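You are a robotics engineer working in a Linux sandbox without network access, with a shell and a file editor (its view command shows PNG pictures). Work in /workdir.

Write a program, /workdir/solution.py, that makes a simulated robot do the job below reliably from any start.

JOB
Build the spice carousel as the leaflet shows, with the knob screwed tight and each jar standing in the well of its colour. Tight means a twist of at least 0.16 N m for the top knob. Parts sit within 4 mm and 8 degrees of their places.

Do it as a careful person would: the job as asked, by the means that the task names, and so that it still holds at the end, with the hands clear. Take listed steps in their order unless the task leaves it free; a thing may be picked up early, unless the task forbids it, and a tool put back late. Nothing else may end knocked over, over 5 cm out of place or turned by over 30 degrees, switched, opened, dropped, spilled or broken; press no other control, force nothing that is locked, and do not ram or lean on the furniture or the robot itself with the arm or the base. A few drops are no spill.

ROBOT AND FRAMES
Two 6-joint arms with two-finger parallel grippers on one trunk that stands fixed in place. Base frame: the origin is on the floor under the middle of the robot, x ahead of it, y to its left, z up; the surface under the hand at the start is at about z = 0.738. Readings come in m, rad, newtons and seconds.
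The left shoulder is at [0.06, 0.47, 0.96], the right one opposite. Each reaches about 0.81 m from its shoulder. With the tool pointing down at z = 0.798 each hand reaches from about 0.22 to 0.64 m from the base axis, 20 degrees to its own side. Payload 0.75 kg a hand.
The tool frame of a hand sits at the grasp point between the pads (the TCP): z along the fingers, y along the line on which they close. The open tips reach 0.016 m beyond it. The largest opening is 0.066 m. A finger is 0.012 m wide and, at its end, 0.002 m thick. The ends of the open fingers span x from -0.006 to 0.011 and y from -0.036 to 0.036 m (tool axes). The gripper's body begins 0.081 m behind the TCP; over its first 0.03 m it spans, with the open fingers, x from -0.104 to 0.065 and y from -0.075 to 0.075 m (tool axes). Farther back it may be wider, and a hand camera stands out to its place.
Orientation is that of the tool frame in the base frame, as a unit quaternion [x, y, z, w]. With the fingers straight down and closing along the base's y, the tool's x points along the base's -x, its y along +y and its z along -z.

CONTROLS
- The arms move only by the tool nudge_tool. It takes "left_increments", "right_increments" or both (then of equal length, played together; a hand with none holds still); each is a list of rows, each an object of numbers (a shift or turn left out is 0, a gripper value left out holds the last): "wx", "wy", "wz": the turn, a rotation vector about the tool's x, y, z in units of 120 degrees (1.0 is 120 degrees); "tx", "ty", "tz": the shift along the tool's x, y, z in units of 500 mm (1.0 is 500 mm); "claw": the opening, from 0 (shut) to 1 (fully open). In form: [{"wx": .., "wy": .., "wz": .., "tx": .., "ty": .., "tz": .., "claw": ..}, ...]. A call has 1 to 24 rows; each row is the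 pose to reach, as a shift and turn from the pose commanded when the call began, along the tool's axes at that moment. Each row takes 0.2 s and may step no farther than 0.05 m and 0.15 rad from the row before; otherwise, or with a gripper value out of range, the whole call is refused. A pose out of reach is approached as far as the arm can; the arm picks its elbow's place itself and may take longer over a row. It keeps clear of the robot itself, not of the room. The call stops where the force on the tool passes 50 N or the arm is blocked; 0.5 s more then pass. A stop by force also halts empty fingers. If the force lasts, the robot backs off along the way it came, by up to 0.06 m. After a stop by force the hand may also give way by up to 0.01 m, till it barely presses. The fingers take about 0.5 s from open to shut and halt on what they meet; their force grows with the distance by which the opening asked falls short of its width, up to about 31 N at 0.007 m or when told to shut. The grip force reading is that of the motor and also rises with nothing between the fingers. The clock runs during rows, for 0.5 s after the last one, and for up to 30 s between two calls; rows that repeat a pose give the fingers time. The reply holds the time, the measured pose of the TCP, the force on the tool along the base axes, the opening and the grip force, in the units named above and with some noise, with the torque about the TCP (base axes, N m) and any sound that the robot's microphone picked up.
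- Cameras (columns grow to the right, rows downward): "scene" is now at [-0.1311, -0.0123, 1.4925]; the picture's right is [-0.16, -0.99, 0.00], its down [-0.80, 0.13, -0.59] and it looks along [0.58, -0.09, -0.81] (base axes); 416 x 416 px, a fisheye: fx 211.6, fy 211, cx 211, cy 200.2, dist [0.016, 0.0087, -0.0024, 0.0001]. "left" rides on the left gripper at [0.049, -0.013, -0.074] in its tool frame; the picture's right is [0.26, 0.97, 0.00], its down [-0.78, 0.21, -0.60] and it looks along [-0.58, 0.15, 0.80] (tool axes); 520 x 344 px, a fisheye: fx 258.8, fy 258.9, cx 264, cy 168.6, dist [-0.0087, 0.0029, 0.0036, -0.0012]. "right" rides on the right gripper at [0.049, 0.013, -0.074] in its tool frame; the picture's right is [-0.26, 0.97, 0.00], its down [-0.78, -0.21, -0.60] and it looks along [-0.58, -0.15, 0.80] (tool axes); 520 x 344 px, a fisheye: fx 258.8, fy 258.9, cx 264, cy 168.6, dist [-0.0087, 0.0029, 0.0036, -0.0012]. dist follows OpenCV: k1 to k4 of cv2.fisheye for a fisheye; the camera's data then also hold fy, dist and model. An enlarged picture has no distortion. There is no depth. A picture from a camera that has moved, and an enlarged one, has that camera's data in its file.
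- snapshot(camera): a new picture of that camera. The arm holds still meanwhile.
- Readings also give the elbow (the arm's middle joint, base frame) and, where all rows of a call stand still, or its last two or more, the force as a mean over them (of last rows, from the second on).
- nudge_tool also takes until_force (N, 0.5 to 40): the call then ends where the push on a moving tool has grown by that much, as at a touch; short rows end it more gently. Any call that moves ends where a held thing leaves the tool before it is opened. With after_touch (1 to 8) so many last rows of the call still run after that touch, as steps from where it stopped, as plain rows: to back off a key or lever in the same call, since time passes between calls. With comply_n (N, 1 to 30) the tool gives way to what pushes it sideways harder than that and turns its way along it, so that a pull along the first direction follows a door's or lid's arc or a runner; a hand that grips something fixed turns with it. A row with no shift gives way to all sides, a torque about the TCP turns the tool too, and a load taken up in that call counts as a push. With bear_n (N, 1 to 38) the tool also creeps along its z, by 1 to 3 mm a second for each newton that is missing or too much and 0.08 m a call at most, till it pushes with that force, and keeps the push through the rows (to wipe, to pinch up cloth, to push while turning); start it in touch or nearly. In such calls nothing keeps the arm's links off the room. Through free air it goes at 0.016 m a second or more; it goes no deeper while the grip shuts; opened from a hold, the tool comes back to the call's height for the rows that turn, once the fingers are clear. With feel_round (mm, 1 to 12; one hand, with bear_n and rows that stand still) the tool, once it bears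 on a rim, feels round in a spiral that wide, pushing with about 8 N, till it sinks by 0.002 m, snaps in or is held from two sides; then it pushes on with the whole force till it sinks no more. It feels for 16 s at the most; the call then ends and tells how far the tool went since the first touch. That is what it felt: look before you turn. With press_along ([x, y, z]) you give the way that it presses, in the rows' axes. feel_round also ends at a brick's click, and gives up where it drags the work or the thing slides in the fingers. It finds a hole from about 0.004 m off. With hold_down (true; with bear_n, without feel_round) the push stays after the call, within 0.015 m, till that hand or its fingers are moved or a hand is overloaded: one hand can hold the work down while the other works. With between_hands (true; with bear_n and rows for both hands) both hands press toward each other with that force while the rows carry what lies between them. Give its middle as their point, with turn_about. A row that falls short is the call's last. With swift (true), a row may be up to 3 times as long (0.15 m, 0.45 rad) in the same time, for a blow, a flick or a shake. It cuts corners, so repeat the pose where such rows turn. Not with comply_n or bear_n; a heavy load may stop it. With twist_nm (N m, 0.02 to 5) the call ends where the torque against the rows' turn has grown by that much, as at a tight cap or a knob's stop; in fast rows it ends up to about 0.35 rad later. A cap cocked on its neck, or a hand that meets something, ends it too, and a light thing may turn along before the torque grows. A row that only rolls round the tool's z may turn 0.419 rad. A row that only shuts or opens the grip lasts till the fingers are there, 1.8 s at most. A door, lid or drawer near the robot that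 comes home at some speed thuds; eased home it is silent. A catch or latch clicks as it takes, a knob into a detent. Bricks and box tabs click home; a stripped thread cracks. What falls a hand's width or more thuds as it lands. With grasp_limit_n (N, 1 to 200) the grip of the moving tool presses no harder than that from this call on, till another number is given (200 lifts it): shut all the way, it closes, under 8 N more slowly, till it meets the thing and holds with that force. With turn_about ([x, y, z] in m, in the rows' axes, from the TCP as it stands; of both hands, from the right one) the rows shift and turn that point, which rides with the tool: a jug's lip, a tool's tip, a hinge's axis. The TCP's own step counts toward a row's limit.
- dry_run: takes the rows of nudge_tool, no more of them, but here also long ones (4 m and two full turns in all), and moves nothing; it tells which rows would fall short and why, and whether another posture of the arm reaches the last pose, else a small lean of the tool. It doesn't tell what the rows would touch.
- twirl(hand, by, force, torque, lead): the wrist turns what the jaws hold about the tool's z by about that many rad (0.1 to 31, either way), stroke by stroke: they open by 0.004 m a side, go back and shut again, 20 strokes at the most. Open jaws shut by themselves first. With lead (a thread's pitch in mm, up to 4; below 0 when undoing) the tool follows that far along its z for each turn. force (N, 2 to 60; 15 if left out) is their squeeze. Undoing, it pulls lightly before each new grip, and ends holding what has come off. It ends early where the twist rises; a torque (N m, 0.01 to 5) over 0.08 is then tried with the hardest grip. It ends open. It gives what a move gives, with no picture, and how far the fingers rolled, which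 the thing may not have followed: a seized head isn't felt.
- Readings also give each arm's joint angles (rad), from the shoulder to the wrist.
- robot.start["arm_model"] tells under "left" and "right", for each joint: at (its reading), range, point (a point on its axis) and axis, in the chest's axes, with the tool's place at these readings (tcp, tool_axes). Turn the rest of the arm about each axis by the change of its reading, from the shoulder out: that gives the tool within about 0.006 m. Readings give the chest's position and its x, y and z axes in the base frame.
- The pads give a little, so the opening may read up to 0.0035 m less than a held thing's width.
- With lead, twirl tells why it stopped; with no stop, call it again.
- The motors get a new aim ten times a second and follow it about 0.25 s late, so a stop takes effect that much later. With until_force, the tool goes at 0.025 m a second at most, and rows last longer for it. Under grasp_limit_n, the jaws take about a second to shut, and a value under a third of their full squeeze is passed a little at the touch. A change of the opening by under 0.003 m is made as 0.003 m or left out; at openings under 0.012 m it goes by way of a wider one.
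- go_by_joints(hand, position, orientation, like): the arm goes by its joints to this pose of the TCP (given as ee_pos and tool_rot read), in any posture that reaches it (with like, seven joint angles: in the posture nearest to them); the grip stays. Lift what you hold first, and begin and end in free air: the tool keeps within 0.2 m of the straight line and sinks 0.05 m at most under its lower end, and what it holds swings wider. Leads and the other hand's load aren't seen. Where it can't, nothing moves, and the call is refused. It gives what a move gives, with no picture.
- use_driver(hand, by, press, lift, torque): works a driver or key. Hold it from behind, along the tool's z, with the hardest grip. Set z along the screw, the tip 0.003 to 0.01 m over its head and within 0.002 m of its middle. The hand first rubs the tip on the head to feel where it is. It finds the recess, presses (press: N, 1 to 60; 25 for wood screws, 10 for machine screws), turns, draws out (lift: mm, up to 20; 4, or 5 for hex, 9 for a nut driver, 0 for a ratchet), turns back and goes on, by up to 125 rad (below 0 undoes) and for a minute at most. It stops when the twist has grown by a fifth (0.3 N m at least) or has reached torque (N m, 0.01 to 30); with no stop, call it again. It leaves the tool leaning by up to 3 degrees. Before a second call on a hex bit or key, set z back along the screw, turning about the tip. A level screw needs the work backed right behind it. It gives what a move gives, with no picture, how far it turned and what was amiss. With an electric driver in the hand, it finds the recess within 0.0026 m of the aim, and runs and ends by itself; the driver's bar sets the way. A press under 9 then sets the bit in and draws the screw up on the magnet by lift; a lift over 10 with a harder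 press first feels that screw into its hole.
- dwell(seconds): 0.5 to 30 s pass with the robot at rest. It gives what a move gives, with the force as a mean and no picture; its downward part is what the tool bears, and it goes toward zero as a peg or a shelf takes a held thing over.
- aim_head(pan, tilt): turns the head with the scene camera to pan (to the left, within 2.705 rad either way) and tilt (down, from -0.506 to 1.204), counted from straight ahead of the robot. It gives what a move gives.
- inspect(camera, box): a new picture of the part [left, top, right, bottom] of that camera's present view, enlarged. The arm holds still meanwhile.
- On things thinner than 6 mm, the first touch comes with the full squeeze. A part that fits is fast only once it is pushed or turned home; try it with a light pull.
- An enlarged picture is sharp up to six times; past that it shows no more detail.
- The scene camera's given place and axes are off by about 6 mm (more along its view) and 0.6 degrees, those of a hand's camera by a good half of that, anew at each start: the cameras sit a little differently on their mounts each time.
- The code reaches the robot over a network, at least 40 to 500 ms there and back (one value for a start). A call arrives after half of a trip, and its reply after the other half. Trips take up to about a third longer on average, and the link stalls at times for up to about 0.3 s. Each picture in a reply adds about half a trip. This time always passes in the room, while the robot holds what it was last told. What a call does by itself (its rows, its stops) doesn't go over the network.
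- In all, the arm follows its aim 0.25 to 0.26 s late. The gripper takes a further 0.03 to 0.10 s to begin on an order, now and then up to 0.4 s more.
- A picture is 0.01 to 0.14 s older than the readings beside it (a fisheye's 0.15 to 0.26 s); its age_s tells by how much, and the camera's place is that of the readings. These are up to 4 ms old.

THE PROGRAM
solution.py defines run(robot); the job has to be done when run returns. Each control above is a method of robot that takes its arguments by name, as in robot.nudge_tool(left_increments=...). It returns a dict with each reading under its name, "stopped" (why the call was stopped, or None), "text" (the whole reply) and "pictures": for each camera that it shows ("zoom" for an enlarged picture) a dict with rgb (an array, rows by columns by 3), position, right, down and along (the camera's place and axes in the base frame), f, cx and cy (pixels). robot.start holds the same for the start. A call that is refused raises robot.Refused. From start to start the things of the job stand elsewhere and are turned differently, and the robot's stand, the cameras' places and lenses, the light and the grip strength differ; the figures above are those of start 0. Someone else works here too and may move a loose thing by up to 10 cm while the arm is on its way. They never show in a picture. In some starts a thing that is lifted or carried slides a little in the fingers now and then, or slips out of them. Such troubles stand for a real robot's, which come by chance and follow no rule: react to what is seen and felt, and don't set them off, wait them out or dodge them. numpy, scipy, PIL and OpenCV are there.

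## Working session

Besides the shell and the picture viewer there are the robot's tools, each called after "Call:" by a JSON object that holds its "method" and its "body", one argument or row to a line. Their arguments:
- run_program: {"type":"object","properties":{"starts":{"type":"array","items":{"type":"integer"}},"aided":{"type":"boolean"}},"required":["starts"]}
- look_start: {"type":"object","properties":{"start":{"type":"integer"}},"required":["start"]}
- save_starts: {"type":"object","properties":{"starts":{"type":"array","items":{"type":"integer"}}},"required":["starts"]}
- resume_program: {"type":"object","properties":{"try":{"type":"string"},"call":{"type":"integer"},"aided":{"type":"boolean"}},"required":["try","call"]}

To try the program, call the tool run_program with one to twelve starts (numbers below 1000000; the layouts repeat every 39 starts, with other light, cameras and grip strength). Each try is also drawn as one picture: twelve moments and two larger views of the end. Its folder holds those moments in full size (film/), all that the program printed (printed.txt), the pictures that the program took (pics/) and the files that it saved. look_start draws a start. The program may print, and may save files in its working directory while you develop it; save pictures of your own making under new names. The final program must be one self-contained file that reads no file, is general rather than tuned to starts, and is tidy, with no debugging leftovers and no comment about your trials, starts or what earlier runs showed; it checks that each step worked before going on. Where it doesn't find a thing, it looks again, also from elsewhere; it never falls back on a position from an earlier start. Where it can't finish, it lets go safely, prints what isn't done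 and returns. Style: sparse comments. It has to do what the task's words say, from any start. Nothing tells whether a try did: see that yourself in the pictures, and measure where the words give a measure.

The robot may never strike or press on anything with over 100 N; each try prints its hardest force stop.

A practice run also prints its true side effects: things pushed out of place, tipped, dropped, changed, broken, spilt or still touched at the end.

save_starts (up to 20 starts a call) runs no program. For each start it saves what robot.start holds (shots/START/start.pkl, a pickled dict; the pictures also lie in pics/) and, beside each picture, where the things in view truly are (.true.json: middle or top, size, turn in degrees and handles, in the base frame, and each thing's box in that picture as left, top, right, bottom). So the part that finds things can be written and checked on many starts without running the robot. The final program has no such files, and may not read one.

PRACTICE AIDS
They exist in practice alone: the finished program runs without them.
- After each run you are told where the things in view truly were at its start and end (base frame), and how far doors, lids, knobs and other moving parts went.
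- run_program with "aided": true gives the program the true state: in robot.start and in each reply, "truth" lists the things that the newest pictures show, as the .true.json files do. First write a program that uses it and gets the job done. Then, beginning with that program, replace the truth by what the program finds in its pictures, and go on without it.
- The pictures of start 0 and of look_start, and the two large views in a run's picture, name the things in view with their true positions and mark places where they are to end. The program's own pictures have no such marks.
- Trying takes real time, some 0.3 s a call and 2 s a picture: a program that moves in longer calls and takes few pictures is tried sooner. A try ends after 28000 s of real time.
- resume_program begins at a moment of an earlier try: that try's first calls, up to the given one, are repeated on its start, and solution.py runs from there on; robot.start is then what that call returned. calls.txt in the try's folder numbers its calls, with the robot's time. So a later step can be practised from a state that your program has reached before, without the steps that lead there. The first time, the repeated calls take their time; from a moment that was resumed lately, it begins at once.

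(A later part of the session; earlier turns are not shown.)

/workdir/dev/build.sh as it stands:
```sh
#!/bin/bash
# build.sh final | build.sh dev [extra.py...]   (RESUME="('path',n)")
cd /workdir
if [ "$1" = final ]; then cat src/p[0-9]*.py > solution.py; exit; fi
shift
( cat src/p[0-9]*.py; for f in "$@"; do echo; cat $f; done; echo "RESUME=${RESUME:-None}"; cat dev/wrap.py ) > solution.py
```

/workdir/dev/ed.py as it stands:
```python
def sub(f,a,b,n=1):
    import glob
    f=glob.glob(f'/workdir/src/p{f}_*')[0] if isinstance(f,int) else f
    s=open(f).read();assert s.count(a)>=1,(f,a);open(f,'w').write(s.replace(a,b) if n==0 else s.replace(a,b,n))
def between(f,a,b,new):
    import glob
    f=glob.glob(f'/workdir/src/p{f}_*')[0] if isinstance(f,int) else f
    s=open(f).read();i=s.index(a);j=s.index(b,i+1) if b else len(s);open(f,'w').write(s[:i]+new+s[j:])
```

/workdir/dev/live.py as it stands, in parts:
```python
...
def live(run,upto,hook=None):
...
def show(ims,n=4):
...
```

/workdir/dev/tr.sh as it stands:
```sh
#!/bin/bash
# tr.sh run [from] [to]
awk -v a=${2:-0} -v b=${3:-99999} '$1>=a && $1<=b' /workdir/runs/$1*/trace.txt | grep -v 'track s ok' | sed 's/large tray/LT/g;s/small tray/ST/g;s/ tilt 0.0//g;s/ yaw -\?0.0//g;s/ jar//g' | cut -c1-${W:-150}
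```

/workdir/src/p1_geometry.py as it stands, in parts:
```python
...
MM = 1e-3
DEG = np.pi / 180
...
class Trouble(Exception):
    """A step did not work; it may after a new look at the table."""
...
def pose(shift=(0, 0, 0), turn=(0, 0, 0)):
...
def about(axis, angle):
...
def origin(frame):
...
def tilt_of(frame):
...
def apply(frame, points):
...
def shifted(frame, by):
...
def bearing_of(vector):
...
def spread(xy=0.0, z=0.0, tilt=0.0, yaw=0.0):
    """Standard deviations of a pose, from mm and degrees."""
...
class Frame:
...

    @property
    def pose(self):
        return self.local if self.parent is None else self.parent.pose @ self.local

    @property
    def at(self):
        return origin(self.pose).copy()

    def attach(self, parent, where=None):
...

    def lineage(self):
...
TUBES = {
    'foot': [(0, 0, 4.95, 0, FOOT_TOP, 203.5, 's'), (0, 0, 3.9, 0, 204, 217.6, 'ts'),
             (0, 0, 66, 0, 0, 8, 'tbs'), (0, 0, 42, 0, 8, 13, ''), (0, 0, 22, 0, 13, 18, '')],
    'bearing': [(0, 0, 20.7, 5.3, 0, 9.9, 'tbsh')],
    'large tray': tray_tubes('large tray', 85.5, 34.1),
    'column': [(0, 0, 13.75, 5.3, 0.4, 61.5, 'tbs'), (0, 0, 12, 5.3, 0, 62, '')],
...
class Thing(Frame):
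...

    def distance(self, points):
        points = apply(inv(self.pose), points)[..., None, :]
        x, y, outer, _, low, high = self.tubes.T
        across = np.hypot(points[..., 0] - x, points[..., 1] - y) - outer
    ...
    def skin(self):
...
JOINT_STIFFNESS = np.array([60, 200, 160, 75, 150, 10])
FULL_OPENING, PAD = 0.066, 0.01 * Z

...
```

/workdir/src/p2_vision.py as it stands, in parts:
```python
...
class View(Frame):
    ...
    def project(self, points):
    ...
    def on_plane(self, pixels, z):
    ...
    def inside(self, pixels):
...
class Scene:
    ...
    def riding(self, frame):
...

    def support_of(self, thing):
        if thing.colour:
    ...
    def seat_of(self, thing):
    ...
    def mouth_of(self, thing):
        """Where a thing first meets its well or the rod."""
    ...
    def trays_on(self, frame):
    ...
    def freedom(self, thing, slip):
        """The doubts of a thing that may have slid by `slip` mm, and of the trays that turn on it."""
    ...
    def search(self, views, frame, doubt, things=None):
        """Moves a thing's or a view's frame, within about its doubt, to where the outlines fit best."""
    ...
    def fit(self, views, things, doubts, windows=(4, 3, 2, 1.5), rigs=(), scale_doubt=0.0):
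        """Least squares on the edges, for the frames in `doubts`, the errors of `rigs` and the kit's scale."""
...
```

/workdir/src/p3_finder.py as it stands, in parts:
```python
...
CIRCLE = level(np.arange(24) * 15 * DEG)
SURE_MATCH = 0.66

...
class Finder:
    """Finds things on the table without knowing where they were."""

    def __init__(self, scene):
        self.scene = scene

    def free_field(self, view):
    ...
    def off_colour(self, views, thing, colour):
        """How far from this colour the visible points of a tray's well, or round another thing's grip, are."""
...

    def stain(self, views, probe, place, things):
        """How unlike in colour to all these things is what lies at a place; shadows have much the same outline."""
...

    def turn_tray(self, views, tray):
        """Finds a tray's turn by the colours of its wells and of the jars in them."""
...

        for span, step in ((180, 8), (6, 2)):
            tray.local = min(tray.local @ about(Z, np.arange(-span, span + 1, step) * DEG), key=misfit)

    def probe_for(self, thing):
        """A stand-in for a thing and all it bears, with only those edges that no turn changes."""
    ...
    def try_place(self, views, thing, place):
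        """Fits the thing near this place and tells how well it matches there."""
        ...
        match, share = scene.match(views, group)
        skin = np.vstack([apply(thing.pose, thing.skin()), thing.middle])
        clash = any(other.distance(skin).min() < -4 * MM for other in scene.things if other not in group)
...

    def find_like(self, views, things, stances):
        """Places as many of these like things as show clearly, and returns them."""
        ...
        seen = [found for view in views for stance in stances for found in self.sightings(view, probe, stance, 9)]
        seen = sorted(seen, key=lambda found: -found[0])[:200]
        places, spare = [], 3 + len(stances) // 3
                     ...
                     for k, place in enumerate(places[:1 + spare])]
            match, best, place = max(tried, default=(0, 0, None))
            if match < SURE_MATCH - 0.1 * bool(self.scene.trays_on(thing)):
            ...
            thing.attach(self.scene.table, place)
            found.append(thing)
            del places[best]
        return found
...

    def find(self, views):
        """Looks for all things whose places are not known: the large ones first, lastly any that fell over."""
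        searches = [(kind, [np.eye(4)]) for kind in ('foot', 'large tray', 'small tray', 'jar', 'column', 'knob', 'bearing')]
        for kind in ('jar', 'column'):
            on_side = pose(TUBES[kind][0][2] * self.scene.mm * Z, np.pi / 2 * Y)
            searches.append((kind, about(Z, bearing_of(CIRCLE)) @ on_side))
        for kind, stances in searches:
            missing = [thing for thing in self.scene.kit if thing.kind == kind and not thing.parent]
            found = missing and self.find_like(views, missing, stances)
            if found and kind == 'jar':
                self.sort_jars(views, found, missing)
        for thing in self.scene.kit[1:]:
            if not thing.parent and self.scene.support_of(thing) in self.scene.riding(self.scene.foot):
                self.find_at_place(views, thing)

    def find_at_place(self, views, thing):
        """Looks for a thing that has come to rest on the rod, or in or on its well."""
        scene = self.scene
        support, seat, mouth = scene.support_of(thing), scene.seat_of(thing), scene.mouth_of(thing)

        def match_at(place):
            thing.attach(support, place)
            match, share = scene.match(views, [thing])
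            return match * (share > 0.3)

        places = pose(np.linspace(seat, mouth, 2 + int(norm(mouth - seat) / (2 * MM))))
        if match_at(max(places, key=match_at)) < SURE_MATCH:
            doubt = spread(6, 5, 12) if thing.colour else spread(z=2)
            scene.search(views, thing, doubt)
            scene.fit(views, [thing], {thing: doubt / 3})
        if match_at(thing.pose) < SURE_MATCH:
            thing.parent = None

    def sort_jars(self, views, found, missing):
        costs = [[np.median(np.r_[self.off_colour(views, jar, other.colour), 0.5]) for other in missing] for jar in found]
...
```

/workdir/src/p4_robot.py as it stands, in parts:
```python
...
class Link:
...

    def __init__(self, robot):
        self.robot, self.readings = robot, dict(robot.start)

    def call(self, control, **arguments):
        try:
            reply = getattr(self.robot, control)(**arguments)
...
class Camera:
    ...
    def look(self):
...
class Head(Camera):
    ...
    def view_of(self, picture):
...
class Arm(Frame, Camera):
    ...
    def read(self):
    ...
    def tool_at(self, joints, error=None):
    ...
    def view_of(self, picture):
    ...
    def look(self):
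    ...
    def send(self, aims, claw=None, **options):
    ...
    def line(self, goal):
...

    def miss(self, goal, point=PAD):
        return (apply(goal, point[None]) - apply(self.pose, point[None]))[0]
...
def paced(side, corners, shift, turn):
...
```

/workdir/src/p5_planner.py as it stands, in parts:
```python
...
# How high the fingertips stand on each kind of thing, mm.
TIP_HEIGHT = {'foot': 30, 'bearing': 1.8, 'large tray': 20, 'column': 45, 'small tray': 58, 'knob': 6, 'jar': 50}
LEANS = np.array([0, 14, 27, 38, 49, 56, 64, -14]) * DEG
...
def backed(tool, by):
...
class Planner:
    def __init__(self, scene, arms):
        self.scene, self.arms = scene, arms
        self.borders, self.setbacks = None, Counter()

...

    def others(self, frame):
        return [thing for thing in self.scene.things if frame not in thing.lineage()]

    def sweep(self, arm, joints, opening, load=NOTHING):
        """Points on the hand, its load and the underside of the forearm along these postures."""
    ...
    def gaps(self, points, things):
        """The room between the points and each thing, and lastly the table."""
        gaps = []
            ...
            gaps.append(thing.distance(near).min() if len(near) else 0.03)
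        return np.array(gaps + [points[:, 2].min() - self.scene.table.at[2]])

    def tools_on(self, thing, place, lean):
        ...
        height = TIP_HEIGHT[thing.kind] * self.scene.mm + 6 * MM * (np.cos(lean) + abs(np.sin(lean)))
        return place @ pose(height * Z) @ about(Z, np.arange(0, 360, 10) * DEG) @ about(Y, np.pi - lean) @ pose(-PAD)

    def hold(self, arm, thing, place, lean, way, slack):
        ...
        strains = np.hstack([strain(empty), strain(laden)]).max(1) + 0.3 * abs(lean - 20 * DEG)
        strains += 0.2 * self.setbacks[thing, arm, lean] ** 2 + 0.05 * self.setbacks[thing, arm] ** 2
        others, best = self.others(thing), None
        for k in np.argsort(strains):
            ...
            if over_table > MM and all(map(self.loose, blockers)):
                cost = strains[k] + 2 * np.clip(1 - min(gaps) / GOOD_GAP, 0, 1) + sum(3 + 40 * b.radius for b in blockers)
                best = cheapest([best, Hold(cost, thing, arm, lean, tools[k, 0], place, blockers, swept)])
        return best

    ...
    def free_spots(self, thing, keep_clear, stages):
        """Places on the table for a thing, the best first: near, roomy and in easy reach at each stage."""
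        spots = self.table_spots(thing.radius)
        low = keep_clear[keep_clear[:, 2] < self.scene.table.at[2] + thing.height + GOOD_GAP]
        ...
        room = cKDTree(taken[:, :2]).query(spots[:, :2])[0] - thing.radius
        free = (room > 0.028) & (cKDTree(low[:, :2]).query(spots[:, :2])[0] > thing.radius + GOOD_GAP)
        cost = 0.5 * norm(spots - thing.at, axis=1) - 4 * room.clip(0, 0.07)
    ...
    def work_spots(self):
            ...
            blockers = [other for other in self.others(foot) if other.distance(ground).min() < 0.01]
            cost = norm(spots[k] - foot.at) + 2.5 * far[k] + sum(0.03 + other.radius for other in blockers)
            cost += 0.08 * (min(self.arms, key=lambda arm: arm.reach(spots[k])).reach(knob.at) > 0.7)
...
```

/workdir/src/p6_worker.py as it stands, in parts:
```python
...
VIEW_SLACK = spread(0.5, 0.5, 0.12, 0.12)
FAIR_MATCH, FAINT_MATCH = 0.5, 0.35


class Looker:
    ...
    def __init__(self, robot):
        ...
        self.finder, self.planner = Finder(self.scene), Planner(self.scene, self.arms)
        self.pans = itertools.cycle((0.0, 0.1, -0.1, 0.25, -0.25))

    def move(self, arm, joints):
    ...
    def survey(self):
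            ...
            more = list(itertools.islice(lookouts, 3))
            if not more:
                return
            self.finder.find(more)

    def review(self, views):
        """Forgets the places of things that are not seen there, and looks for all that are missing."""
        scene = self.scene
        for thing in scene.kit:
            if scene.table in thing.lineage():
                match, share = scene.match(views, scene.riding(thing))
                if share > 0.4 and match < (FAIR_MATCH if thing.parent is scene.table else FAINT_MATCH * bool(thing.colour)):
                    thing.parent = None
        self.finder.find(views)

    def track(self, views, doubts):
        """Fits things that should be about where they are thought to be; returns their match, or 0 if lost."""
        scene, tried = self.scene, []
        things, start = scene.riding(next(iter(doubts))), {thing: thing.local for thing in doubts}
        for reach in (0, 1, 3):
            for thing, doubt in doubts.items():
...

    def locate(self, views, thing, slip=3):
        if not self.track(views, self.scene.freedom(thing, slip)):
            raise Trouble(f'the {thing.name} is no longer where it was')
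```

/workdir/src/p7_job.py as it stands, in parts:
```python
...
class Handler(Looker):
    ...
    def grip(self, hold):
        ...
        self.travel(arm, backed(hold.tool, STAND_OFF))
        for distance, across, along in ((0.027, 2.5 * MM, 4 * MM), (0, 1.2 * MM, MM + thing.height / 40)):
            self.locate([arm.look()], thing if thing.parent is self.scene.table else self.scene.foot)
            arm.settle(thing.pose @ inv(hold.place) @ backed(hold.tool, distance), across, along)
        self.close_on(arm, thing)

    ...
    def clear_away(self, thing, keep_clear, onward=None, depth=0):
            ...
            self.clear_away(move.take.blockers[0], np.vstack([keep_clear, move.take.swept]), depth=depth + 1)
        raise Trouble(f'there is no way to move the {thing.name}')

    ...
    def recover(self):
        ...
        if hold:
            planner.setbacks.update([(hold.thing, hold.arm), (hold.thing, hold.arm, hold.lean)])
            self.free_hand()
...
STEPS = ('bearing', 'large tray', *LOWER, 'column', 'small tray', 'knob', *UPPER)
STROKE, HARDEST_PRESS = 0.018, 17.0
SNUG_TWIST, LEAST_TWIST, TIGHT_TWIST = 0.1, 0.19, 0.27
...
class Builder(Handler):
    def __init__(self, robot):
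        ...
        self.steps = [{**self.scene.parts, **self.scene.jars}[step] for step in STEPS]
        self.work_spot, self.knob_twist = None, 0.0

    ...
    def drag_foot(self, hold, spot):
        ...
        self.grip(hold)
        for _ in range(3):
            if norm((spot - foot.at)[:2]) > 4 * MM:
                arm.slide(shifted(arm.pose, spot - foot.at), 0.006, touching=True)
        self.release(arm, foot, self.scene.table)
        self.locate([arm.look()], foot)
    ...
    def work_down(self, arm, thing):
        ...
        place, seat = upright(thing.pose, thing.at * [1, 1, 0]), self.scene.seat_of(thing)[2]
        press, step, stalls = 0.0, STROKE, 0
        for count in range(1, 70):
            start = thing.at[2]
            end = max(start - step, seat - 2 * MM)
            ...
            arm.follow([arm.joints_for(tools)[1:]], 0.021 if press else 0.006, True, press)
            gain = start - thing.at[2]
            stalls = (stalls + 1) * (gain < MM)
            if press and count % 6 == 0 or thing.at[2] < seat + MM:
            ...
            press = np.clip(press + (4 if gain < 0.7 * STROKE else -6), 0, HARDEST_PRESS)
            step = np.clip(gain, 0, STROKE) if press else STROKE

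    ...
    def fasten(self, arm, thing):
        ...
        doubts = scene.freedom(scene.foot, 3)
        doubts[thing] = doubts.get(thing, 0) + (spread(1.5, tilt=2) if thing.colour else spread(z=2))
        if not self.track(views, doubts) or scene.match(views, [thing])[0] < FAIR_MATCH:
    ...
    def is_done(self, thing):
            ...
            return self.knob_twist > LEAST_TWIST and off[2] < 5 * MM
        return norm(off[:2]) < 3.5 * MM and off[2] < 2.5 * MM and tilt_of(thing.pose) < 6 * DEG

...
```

View /tmp/m.png

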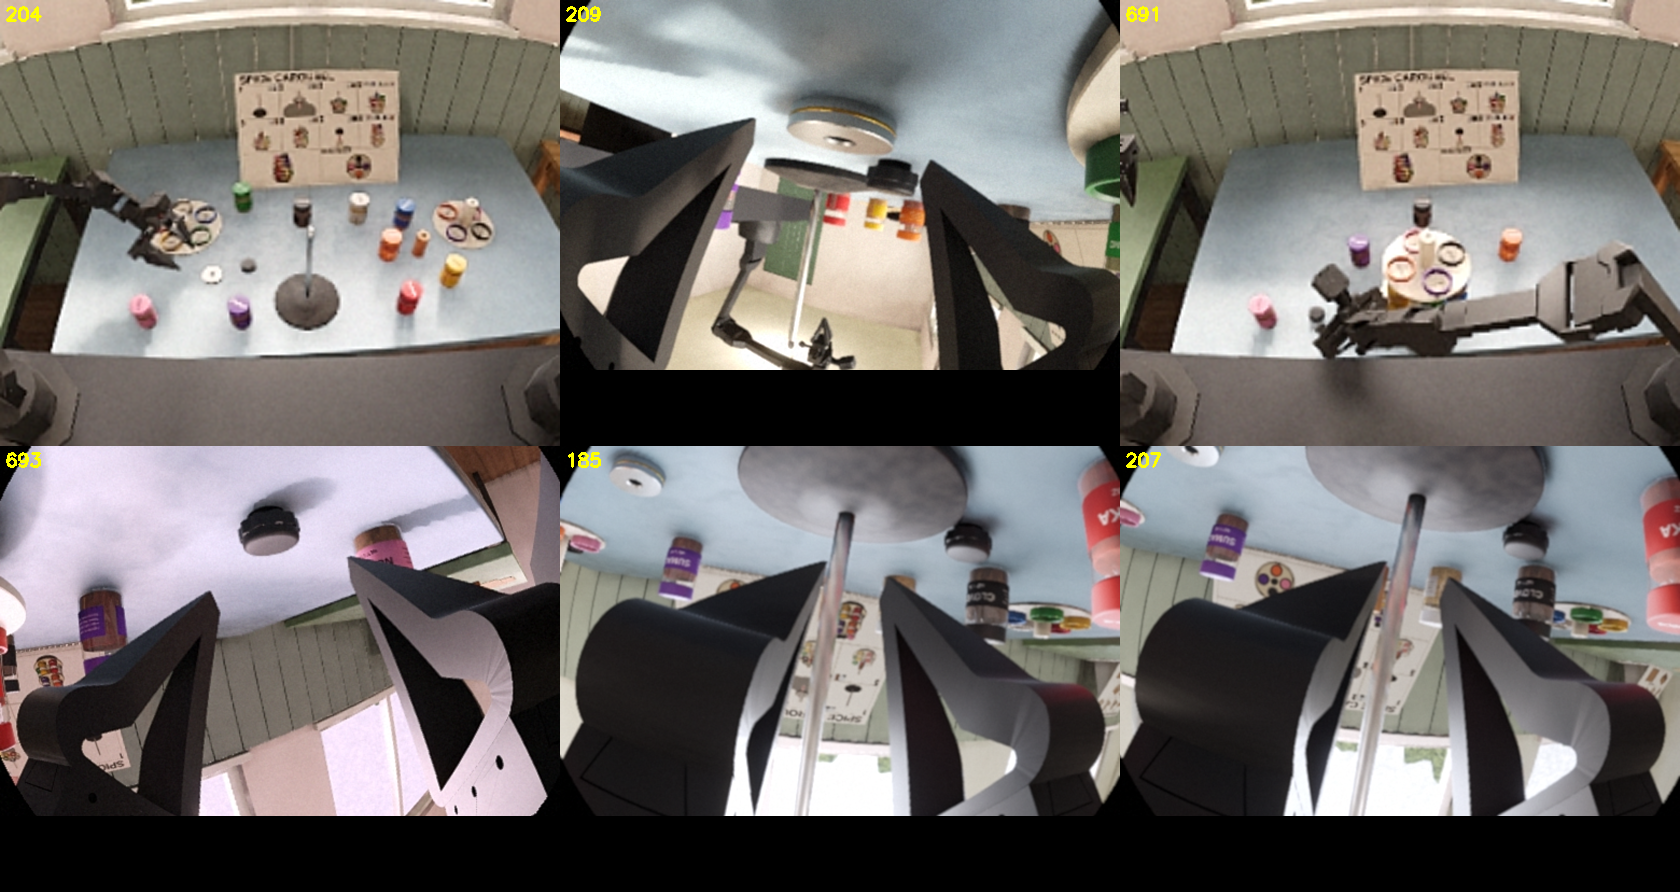

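```bash
cd /workdir && cat > /tmp/v.py <<'EOF'
exec(open('/workdir/dev/live.py').read())
G=live('036_start6',135)
sc=B.scene;L=G['REC'].old
w=B.head.view_of([e for e in L if e[0]=='snapshot'][0][2]['pictures']['scene'])
ims=[]
def lines(v,z=2):
    im=cv2.resize(v.image,None,fx=z,fy=z).clip(0,255).astype(np.uint8)[...,::-1].copy()
    for zz,c in((0.80,(0,0,255)),(0.84,(0,255,0)),(0.88,(255,0,0))):
        x=w.on_plane(px,zz)[0]
        for p in v.project(np.array([[x,y,zz] for y in np.arange(-.7,.7,.02)])): cv2.circle(im,tuple(np.clip(p*z,-9,2000).astype(int).tolist()),1,c,-1)
    return im
col=w.image[225:290,208].mean(1);k=np.argmin(np.diff(col));print(col[k-3:k+9].round())
px=np.array([208,225+k+2.5]);print([w.on_plane(px,z).round(3) for z in(.74,.8,.84,.88)])
for e in L:
    if e[0]=='snapshot' and e[1]['camera']!='scene':
        a=[a for a in B.arms if a.name==e[1]['camera']][0];B.link.readings.update(prev);a.read();v=a.view_of(e[2]['pictures'][a.name])
        if v.inside(v.project(np.array([[.19,y,.84] for y in np.arange(-.7,.7,.02)]))).sum()>10: ims.append(lines(v,1))
    if e[0]=='dwell': prev=e[2]
show(ims[:5]+[lines(w,1)[50:394]],3)
EOF
python3 /tmp/v.py
```

```text
[228. 230. 231. 198. 113.  94. 120. 130. 129. 129. 129. 129.]
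[array([0.22, 0.02, 0.74]), array([0.19, 0.02, 0.8 ]), array([0.17, 0.02, 0.84]), array([0.15, 0.02, 0.88])]
```

View /tmp/m.png

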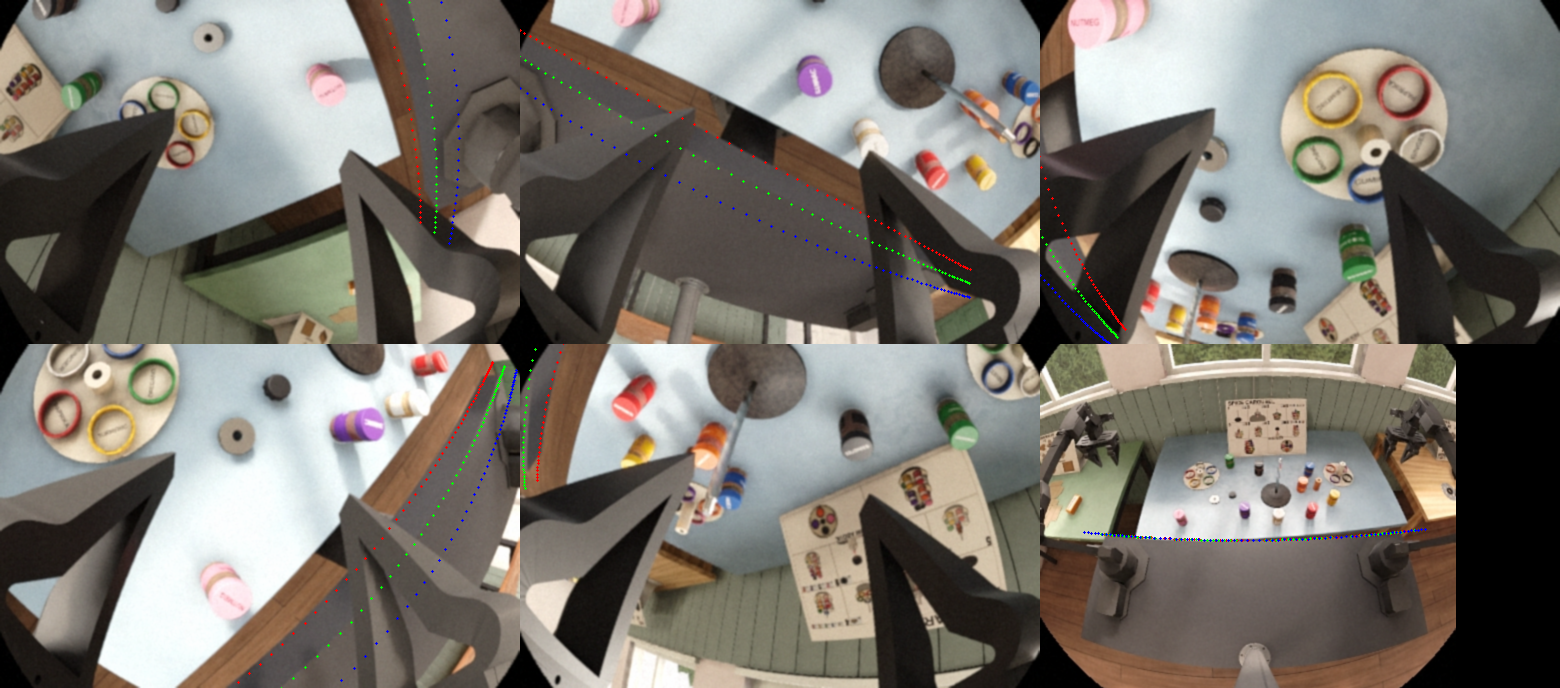

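```bash
cd /workdir && cat > dev/sum.py <<'EOF'
# sum.py run... : one-line summaries of inserts, pressing and the knob
import sys,glob,re
for a in sys.argv[1:]:
  for d in sorted(glob.glob(f'/workdir/runs/{a}*/trace.txt')):
    out=[];cur=None
    for l in open(d):
        w=l.split()
        if w[1] in('insert','work_down','screw_down','bring','grip','set_down','recover','survey'):
            cur=[w[1],w[2] if w[1]=='insert' else w[3] if len(w)>3 else '',[]];out.append(cur)
        elif cur and w[1]=='slide' and cur[0] in('insert','work_down'):
            m=re.search(r'F \[[^\]]*\] ?([\d.]*) ?h (\S+)',l);cur[2].append((float(m[1] or 0),float(m[2])))
        elif cur and (w[1]=='spin' or w[1]=='turn_on' and w[2]=='0.025'): cur[2].append(w[1])
    print(d.split('/')[-2],'grips',sum(o[0]=='grip' for o in out),'| ins',' '.join(f'{o[1][:3]}{len(o[2])}' for o in out if o[0]=='insert' and len(o[2])!=1),'| down',' '.join(f'{o[1][:3]}:{len(o[2])}/{max(p for p,h in o[2]):.0f}N' for o in out if o[0]=='work_down' and o[2]),'| knob',[(o[2].count('spin'),o[2].count('turn_on')) for o in out if o[0]=='screw_down'])
EOF
python3 dev/sum.py 036; for s in 3 4 5 6 7; do grep 'track .+s' runs/036_start$s/trace.txt | sed 's/ ; foot.*; / ; /' | grep -v jar | sed 's/.*; //;s/\[[^]]*\] yaw.*tilt [0-9.]* //' | tr '\n' ';'; echo; done; W=110 dev/tr.sh 036_start4 | sed -n '/work_down .* bearing/,/bring/p' | tail -12
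```

```text
036_start2 grips 7 | ins  | down  | knob []
036_start3 grips 21 | ins  | down bea:15/8N lar:10/0N col:12/16N | knob []
036_start4 grips 31 | ins  | down bea:19/17N lar:12/4N col:11/4N sma:8/8N | knob [(7, 7)]
036_start5 grips 19 | ins  | down bea:21/17N lar:12/4N col:10/4N sma:5/0N | knob [(9, 11)]
036_start6 grips 21 | ins  | down bea:29/17N bea:3/8N lar:14/4N col:11/4N sma:5/0N | knob []
036_start7 grips 20 | ins sma0 | down bea:24/17N lar:11/0N col:12/12N sma:5/0N | knob [(7, 10)]
bearing h 18.7 |T [0.1 -1.8 0.1] 0;large tray h 28.2 |T [-0.2 -0.5 0.8] 0;
bearing h 21.5 |T [-0.6 4.3 2.] 1;large tray h 31.7 |T [-1.1 4. 1.8] 0;column h 67.8 |T [-0.8 4.6 1.5] 0;small tray h 132.6 |T [-1.9 4.1 1.6] 0;knob h 215.1 |T [-1.1 3.8 0.5] 0;
bearing h 21.2 |T [0.9 -1.2 1.9] 1;large tray h 29.0 |T [0.3 -2. 2.4] 0;column h 61.9 |T [0.8 -1.2 1.8] 0;small tray h 122.7 |T [0.1 -1.8 2.4] 0;knob h 197.9 |T [1.4 -2.5 0.2] 0;
bearing h 26.4 |T [-2.6 3.2 0.] 3;bearing h 21.2 |T [-3.4 1.8 -0.1] 3;large tray h 31.6 |T [-3.4 4. -0.] 0;column h 66.1 |T [-4.7 1.8 -0.9] 0;small tray h 132.6 |T [-4.7 2.4 0.9] 0;
bearing h 21.5 |T [0.5 -2.3 -0.1] 0;large tray h 29.3 |T [0. 0. -2.7] 0;column h 63.0 |T [-0.3 -1.7 0.6] 0;small tray h 121.9 |T [0.1 -2.5 -0.9] 0;knob h 198.7 |T [-0.8 -2.6 -1.2] 0;
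504   track r ok m 0.78 sh 0.6 ; bearing [-0.6 0.5 -0.3] tilt 1.9 h 101.4 |T [-0.4 4. 1.8] 2
505   slide [-0.7 -0.1 1.6] F [-2.6 -1.9 20.4] 15.0 h 89.6 |T [-1.2 4.2 1.1] 1
506   slide [-0.9 0. 3.] F [-3.2 -0.4 19.5] 17.0 h 74.9 |T [-1. 4. 1.4] 1
507   slide [-1.6 -0.6 -4.5] F [-4. -3. 19.4] 11.0 h 64.7 |T [-0.3 3.7 1.2] 1
508   slide [-0.8 0. 1.8] F [-3.9 -0.3 21.] 15.0 h 52.7 |T [-1.1 4. 1.2] 1
509   slide [-1.1 0.2 1.5] F [-3. -0.5 21.1] 17.0 h 39.3 |T [-0.8 3.8 1.8] 1
510   slide [-1.8 -0.5 -3.] F [-5.3 -5.1 20.6] 11.0 h 29.0 |T [-0.1 3.6 1.5] 1
512   track r ok m 0.76 sh 0.7 ; bearing [-0.4 0.4 0.5] tilt 1.2 h 29.4 |T [-0.5 3.9 1.9] 1
513   slide [-1.4 0.4 -2.5] F [-7.2 -5.9 25.8] 15.0 h 21.7 |T [-0.4 3.6 2.1] 1
515   track r ok m 0.74 sh 0.6 ; bearing [-0.8 1.4 -0.3] tilt 1.5 h 21.4 |T [-1.2 5.1 1.9] 1
522  track r+s ok m 0.85 sh 3.4 ; foot [1.2 -0.7 0.] h 0.0 |T [-0.6 4.3 1.9] 0 ; bearing [1.2 -0.7 -0.1] h 21.
522 bring LT
```

```bash
cd /workdir && cat > /tmp/e.py <<'EOF'
exec(open('/workdir/dev/ed.py').read())
# 1 tray turn
between(3,'        for span, step in ((180, 8)','    def probe_for','''        tray.local = min(tray.local @ about(Z, np.arange(0, 360, 6) * DEG), key=misfit)
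        self.scene.search(views, tray, spread(yaw=9))

''')
# 2 clashes, 3 ghosts
between(3,'''        skin = np.vstack([apply(thing.pose, thing.skin()), thing.middle])''','    def find_like','''        if any(other.radius > thing.radius / 2 for other in self.clashes(thing)):
            return 0.0
        return match * min(1, 0.5 + 1.25 * share) - 0.08 * sum(norm(thing.middle - ghost) < 0.02 for ghost in self.ghosts)

    def clashes(self, thing):
        def pierces(one, other):
            return other.distance(np.vstack([apply(one.pose, one.skin()), one.middle])).min() < -3 * MM

        return [other for other in self.scene.others(thing) if pierces(thing, other) or pierces(other, thing)]

''')
sub(3,'''            found.append(thing)
''','''            for other in self.clashes(thing):
                other.parent = None
            found.append(thing)
''')
sub(3,'''    """Finds things on the table without knowing where they were."""

    def __init__(self, scene):
        self.scene = scene
''','''    """Finds things without knowing where they were. Ghosts are finds that a closer look did not bear out."""

    def __init__(self, scene):
        self.scene, self.ghosts = scene, []
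''')
sub(2,'    def support_of(','''    def others(self, frame):
        return [thing for thing in self.things if frame not in thing.lineage()]

    def support_of(''')
between(5,'    def others(self','    def sweep(','')
sub(5,'self.others(','self.scene.others(',0)
sub(1,'''    def distance(self, points):
        points = apply(inv(self.pose), points)
        facing''','''    @property
    def middle(self):
        return apply(self.pose, self.corners).mean(0)

    def distance(self, points):
        points = apply(inv(self.pose), points)
        facing''')
between(6,'    def locate(',None,'''    def locate(self, views, thing, slip=3):
        if not self.track(views, self.scene.freedom(thing, slip)):
            if thing.radius < 0.03:
                self.finder.ghosts.append(thing.middle)
                thing.parent = None
            raise Trouble(f'the {thing.name} is not where it was thought to be')


''')
sub(6,'''            if not more:
                return
''','''            if not more:
                self.finder.ghosts.clear()
                return
''')
# 4 places first
between(3,'    def find(self, views):','    def sort_jars','''    def find(self, views):
        """Looks for all things whose places are not known: the large ones first, lastly any that fell over."""
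        scene = self.scene
        searches = [(kind, [np.eye(4)]) for kind in ('foot', 'large tray', 'small tray', 'jar', 'column', 'knob', 'bearing')]
        for kind in ('jar', 'column'):
            searches.append((kind, about(Z, bearing_of(CIRCLE)) @ pose(TUBES[kind][0][2] * scene.mm * Z, np.pi / 2 * Y)))
        for kind, stances in searches:
            missing = [thing for thing in scene.kit if thing.kind == kind and not thing.parent]
            found = missing and self.find_like(views, missing, stances)
            if found and kind == 'jar':
                self.sort_jars(views, found, missing)

    def find_at_place(self, views, thing, least):
        """Looks for a missing thing on the rod, or in or on its well."""
        scene, support = self.scene, self.scene.support_of(thing)
        if thing.parent or support not in scene.riding(scene.foot):
            return

        def match_at(place):
            thing.attach(support, place)
            match, share = scene.match(views, [thing])
            return match * (share > 0.3) - self.stain(views, thing, [thing])

        seat, mouth = scene.seat_of(thing), scene.mouth_of(thing)
        if match_at(max(pose(np.linspace(seat, mouth, 2 + int(norm(mouth - seat) / (2 * MM)))), key=match_at)) < least:
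            doubt = spread(6, 5, 12) if thing.colour else spread(0.5, 2)
            scene.search(views, thing, doubt)
            scene.fit(views, [thing], {thing: doubt / 3})
        if match_at(thing.pose) < least:
            thing.parent = None

''')
between(3,'    def stain(','    def turn_tray(','''    def stain(self, views, thing, models):
        """By how much a jar or the column fails to show the colour of any of these things, as a shadow would."""
        if thing.kind not in ('jar', 'column'):
            return 0.0
        return max(min(np.median(np.r_[self.off_colour(views, thing, one.colour or 'wood'), 0]) for one in models) - 0.22, 0)

''')
between(3,'        seen = sorted(seen, key=lambda found: -found[0])[:200]','            match, best, place','''
        def stain_at(place):
            probe.attach(self.scene.table, place)
            return self.stain(views, probe, things) if probe.lying else 0.0

        seen = sorted(seen, key=lambda found: -found[0])[:200]
        places, spare = [], 3 + len(stances) // 3 + len(self.ghosts)
        for _, place in sorted(seen, key=lambda found: stain_at(found[1]) - found[0]):
            if len(places) < len(things) + spare and all(norm(origin(place - other)) > 0.012 for other in places):
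                places.append(place)
        found = []
        for thing in things:
            tried = [(self.try_place(views, thing, place) - stain_at(thing.pose), k, thing.pose)
                     for k, place in enumerate(places[:1 + spare])]
''')
sub(3,'SURE_MATCH = 0.66','CLEAR_MATCH, SURE_MATCH, FAIR_MATCH, FAINT_MATCH = 0.75, 0.66, 0.5, 0.35')
sub(6,'FAIR_MATCH, FAINT_MATCH = 0.5, 0.35\n','')
sub(6,'> 0.75:','> CLEAR_MATCH:')
between(6,'    def review(','    def track(','''    def review(self, views):
        """Forgets the places of things that are not seen there, and looks for all that are missing."""
        scene, finder = self.scene, self.finder
        for thing in scene.kit:
            if thing.parent is scene.table or thing.parent in scene.trays_on(scene.table):
                match, share = scene.match(views, scene.riding(thing))
                if share > 0.4 and match < FAIR_MATCH and (thing.parent is scene.table or finder.stain(views, thing, [thing])):
                    thing.parent = None
        if self.hold:
            finder.find_at_place(views, self.hold.thing, CLEAR_MATCH)
        finder.find(views)
        if self.hold:
            finder.find_at_place(views, self.hold.thing, SURE_MATCH - 0.1)

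''')
sub(6,"        self.pans = itertools.cycle((0.0, 0.1, -0.1, 0.25, -0.25))\n","        self.pans, self.hold = itertools.cycle((0.0, 0.1, -0.1, 0.25, -0.25)), None\n")
sub(7,'''    def __init__(self, robot):
        super().__init__(robot)
        self.hold = None

''','')
# 5 jar fit
sub(7,'spread(1.5, tilt=2) if thing.colour','spread(1.5) if thing.colour')
# 6 work_down
between(7,'''            gain = start - thing.at[2]
''','            step = np.clip(gain','''            if press and count % 6 == 0 or thing.at[2] < seat + 3 * MM:
                self.gauge(arm, thing)
            gain, to_go = start - thing.at[2], thing.at[2] - seat
            stalls = (stalls + 1) * (gain < MM)
            if to_go < MM or stalls > (1 if to_go < 3 * MM else 5):
                return
            press = np.clip(press + (4 if gain < 0.7 * STROKE else -6), 0, FIRM_PRESS + 2 * stalls)
''')
sub(7,'HARDEST_PRESS','FIRM_PRESS',0)
sub(7,'''        press, step, stalls = 0.0, STROKE, 0
''','''        press, step, stalls = 0.0, STROKE, 0
        self.pushes[thing] += 1
''')
sub(7,'self.work_spot, self.knob_twist = None, 0.0','self.work_spot, self.knob_twist, self.pushes = None, 0.0, Counter()')
sub(7,'''        return norm(off[:2]) < 3.5 * MM and off[2] < 2.5 * MM and tilt_of(thing.pose) < 6 * DEG''','''        proud = np.clip(1.5 + self.pushes[thing], 2.5, 4) * MM
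        return norm(off[:2]) < 4 * MM and off[2] < proud and tilt_of(thing.pose) < 6 * DEG''')
# 7 haul
sub(4,'    def miss(self','''    def haul(self, goal):
        """Goes to the goal against a steady drag, making up step by step for how far the joints give way."""
        for joints in self.line(goal)[[*range(len(self.line(goal))), -1]]:
            for _ in range(8):
                if norm(origin(self.tool_at(joints)) - self.at) > 6 * MM:
                    lead = np.clip(self.aim - self.joints + 0.9 * (joints - self.joints), -0.2, 0.2)
                    self.send(paced(self.side, np.array([self.aim, self.joints + lead]), 0.008, 0.1)[1:])

    def miss(self''')
sub(4,'for joints in self.line(goal)[[*range(len(self.line(goal))), -1]]:','for joints in self.line(goal):')
between(7,'''        for _ in range(3):
            if norm((spot - foot.at)''','        self.release(arm, foot','''        arm.haul(shifted(arm.pose, spot - foot.at))
''')
sub(5,"'foot': 30,","'foot': 38,")
sub(5,'''        return place @ pose(height * Z) @ about(Z, np.arange(0, 360, 10) * DEG) @ about(Y, np.pi - lean) @ pose(-PAD)''','''        tool = about(Y, np.pi - lean) @ pose(-PAD * (thing.kind != 'foot'))
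        return place @ pose(height * Z) @ about(Z, np.arange(0, 360, 10) * DEG) @ tool''')
# 8 approach
between(7,'        for distance, across, along in','        self.close_on(arm, thing)','''        for near, across in ((backed(hold.tool, 0.027), 2.5 * MM), (raised(hold.tool, 4 * MM), 1.2 * MM)):
            self.locate([arm.look()], thing if thing.parent is self.scene.table else self.scene.foot)
            moved = thing.pose @ inv(hold.place)
            arm.settle(moved @ near, across, 4 * MM)
        arm.settle(moved @ hold.tool, 2 * MM, MM + thing.height / 40)
''')
# 9 deck
sub(1,'FULL_OPENING, PAD =','DECK_FRONT, DECK_TOP = 0.2, 0.85\nFULL_OPENING, PAD =')
sub(5,'and lastly the table."""','and lastly the table or the robot\'s own deck."""')
sub(5,'''        return np.array(gaps + [points[:, 2].min() - self.scene.table.at[2]])''','''        x, _, z = points.T
        return np.array(gaps + [min(z.min() - self.scene.table.at[2], np.maximum(x - DECK_FRONT, z - DECK_TOP).min())])''')
# 10 spots and setbacks
sub(5,'spots = self.table_spots(thing.radius)','spots = self.table_spots(min(thing.radius, 0.045))')
sub(5,'(room > 0.028)','(room > GOOD_GAP)')
sub(5,'self.borders, self.setbacks = None, Counter()','self.borders, self.failed_holds, self.hemmed_in = None, [], Counter()')
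sub(5,'''        strains += 0.2 * self.setbacks[thing, arm, lean] ** 2 + 0.05 * self.setbacks[thing, arm] ** 2
''','''        failed = [old for old in self.failed_holds if (old.thing, old.arm) == (thing, arm)]
        alike = [old for old in failed if old.lean == lean]
        if sum(norm(origin(old.place - place)) < 0.02 for old in alike) > 1 and self.loose(thing):
            return None
        strains += 0.2 * len(alike) ** 2 + 0.05 * len(failed) ** 2
''')
sub(5,'''                cost = strains[k] + 2 * np.clip(1 - min(gaps) / GOOD_GAP, 0, 1) + sum(3 + 40 * b.radius for b in blockers)
''','''                cost = strains[k] + 2 * np.clip(1 - min(gaps) / GOOD_GAP, 0, 1)
                cost += sum(3 + 40 * other.radius + 10 * self.hemmed_in[other] for other in blockers)
''')
sub(5,'sum(0.03 + other.radius for other in blockers)','sum(0.03 + other.radius + self.hemmed_in[other] for other in blockers)')
sub(7,'planner.setbacks.update([(hold.thing, hold.arm), (hold.thing, hold.arm, hold.lean)])','planner.failed_holds.append(hold)')
sub(7,'''        raise Trouble(f'there is no way to move''','''        self.planner.hemmed_in[thing] += 1
        raise Trouble(f'there is no way to move''')
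EOF
python3 /tmp/e.py && dev/build.sh final && python3 -c "import solution"; cat dev/t12.py; cat dev/load.py | head -30
```

```text
exec(open('/workdir/dev/load.py').read())
from lay import truth
rng=np.random.default_rng(1)
def sim(s):
    class R: start=pickle.load(open(f'../shots/{s}/start.pkl','rb'))
    link=Link(R);arms=[Arm(link,n) for n in('left','right')];T={NAMES.get(k,k):v for k,v in truth(s).items()}
    sc=Scene();sc.set_scale(T['foot']['size'][2]/.2179);sc.table.local=pose(Z*T['foot']['foot_top_z'][0])
    for t in [t for t in sc.kit if t.name in T]:t.attach(sc.table,upright(tpose(T[t.name]),[*T[t.name]['centre'][:2],sc.table.at[2]]))
    if 'leaflet' in T: sc.leaflet.attach(sc.table,tpose(T['leaflet'])@about(Z,np.pi)@pose(-.096*X))
    P=Planner(sc,arms);P.mark_table();out=[]
    for t in sc.kit:
        if not t.parent: t.local=pose([.62,0,.74]);t.attach(sc.table,P.free_spots(t,np.zeros((1,3)),[])[0])
    def put(a,q): a.joints=q;a.local=a.tool_at(q)
    for a in arms: a.error=a.error_doubt*rng.normal(size=21);put(a,a.rest)
    def go(a,T):
        q=a.joints_for(T)
        try:P.route(a,q)
        except Trouble: out.append('NOROUTE'+a.name[0]+str(a.at)+str(origin(T)))
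        put(a,q)
    def do(t,m,parent,rise):
        a=m.take.arm;b=arms[arms[0] is a];go(b,b.tool_at(b.rest));a.opening=t.grip_width+TAKE_SLACK;go(a,backed(m.take.tool,STAND_OFF));put(a,a.joints_for(m.take.tool));t.attach(a);a.opening=t.grip_width
        put(a,a.joints_for(raised(m.take.tool,.025)));go(a,raised(m.put.tool,rise));put(a,a.joints_for(m.put.tool));t.attach(parent);put(a,a.joints_for(backed(m.put.tool,STAND_OFF)))
    def aside(t,keep,onward=None,depth=0):
        for i in range(4):
            m=P.relay(t,keep,onward) if onward else P.aside(t,keep)
            if not m or depth>2: raise Trouble('no aside '+t.name)
            if not m.take.blockers: out.append(('relay:' if onward else 'p:')+t.name[:3]);return do(t,m,sc.table,.025)
            aside(m.take.blockers[0],np.vstack([keep,m.take.swept]),None,depth+1)
        raise Trouble('aside loop')
    def bring(t,place,rise,parent,leans=LEANS):
        keep=P.surround(sc.foot.at)
        for i in range(6):
            puts=P.puts(t,place,rise,itertools.product(arms,leans))
            if not puts: raise Trouble('no put '+t.name)
            m=P.pair(P.takes(t,t.pose,{l for _,l in puts}),puts)
            if not m: aside(t,keep,puts)
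            elif m.take.blockers+m.put.blockers: aside((m.take.blockers+m.put.blockers)[0],np.vstack([keep,m.take.swept,m.put.swept]))
            else:
                out.append(f'{t.name[:3].upper()}{m.take.arm.name[0]}{(np.pi-tilt_of(m.put.tool))/DEG:.0f}'+(f'({m.cost:.1f})' if m.cost>2.5 else ''));return do(t,m,parent,rise)
        raise Trouble('loop '+t.name)
    try:
        w=P.work_spots()[0];out.append(str(w.at[:2]))
        for b in w.blockers:
            if b.distance(w.ground).min()<.01: aside(b,w.ground)
        sc.foot.attach(sc.table,pose(w.at));z=FOOT_TOP*sc.mm
        for k in('bearing','large tray','column','small tray','knob'):
            t=sc.parts[k];bring(t,raised(sc.foot.pose,z),sc.foot.height-z+.015,sc.foot,[0] if k=='knob' else LEANS);z+=t.height
            tr={'large tray':'large tray','knob':'small tray'}.get(k)
            for c,w in WELLS.get(tr,{}).items(): bring(sc.jars[c],sc.parts[tr].pose@pose((w+5*Z)*sc.mm),.025,sc.parts[tr])
    except (Trouble,IndexError) as e: out.append('FAIL '+str(e))
    return out
for s in map(int,sys.argv[1:]):
    t0=time.time();o=sim(s);any(x[:4] in('FAIL','NORO') for x in o) and print(s,round(time.time()-t0),*[x for x in o if not(x[:3].isupper() and x[3] in'lr') or '(3' in x or '(4' in x],flush=True)
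import pickle,time,sys,glob,os
for _f in sorted(glob.glob('/workdir/src/p[0-9]*.py')): exec(compile(open(_f).read(),_f,'exec'))
np.set_printoptions(precision=2,suppress=True,linewidth=220)
NAMES={'carousel foot':'foot','thrust bearing':'bearing','wooden column':'column','large carousel tray':'large tray','small carousel tray':'small tray','top knob':'knob'}
NAMES.update({s+' jar':c+' jar' for s,c in zip('paprika turmeric oregano cumin ginger cayenne sumac cloves nutmeg'.split(),LOWER+UPPER)})
def tpose(t): return pose([*t['centre'][:2],t['foot_top_z'][0]],Z*(t['yaw']-90)*DEG)
def readlog(run):
    st,log=pickle.load(open(f'/workdir/runs/{run}/log.pkl','rb'))
    T={}
    for r in [st]+[e[2] for e in log if not isinstance(e[2],str)]:
        for t in r.get('truth',[]):
            if t['name'] in NAMES: T.setdefault(NAMES[t['name']],t)
    return st,log,T
def views_of(run):
    st,log,T=readlog(run)
    class R: start=st
    link=Link(R);cams={'left':Arm(link,'left'),'right':Arm(link,'right')};cams['scene']=Head(link,list(cams.values()));V=[]
    for n,k,r in log:
        link.readings.update(r);cams['left'].read();cams['right'].read()
        if n in('snapshot','inspect'): V.append(cams[k['camera']].view_of(r['pictures']['zoom' if n=='inspect' else k['camera']]))
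    return cams,V,T
def draw(sc,v,things=None,z=1):
    im=cv2.resize(v.image,None,fx=z,fy=z,interpolation=cv2.INTER_CUBIC).clip(0,255).astype(np.uint8)[...,::-1].copy()
    for _,t,o in sc.outlines([v],things or sc.things):
        off,cl=v.nearest_edges(o,2)
        for p,g in zip(o.pixels,cl*(abs(off)<1.5)):
            x,y=np.round((p+.5)*z-.5).astype(int);im[y:y+1+(z>1),x:x+1+(z>1)]=(0,255,0) if g>.5 else (255,0,255)
    return im
sys.path.insert(0,'/workdir/dev')
from mont import mont
```

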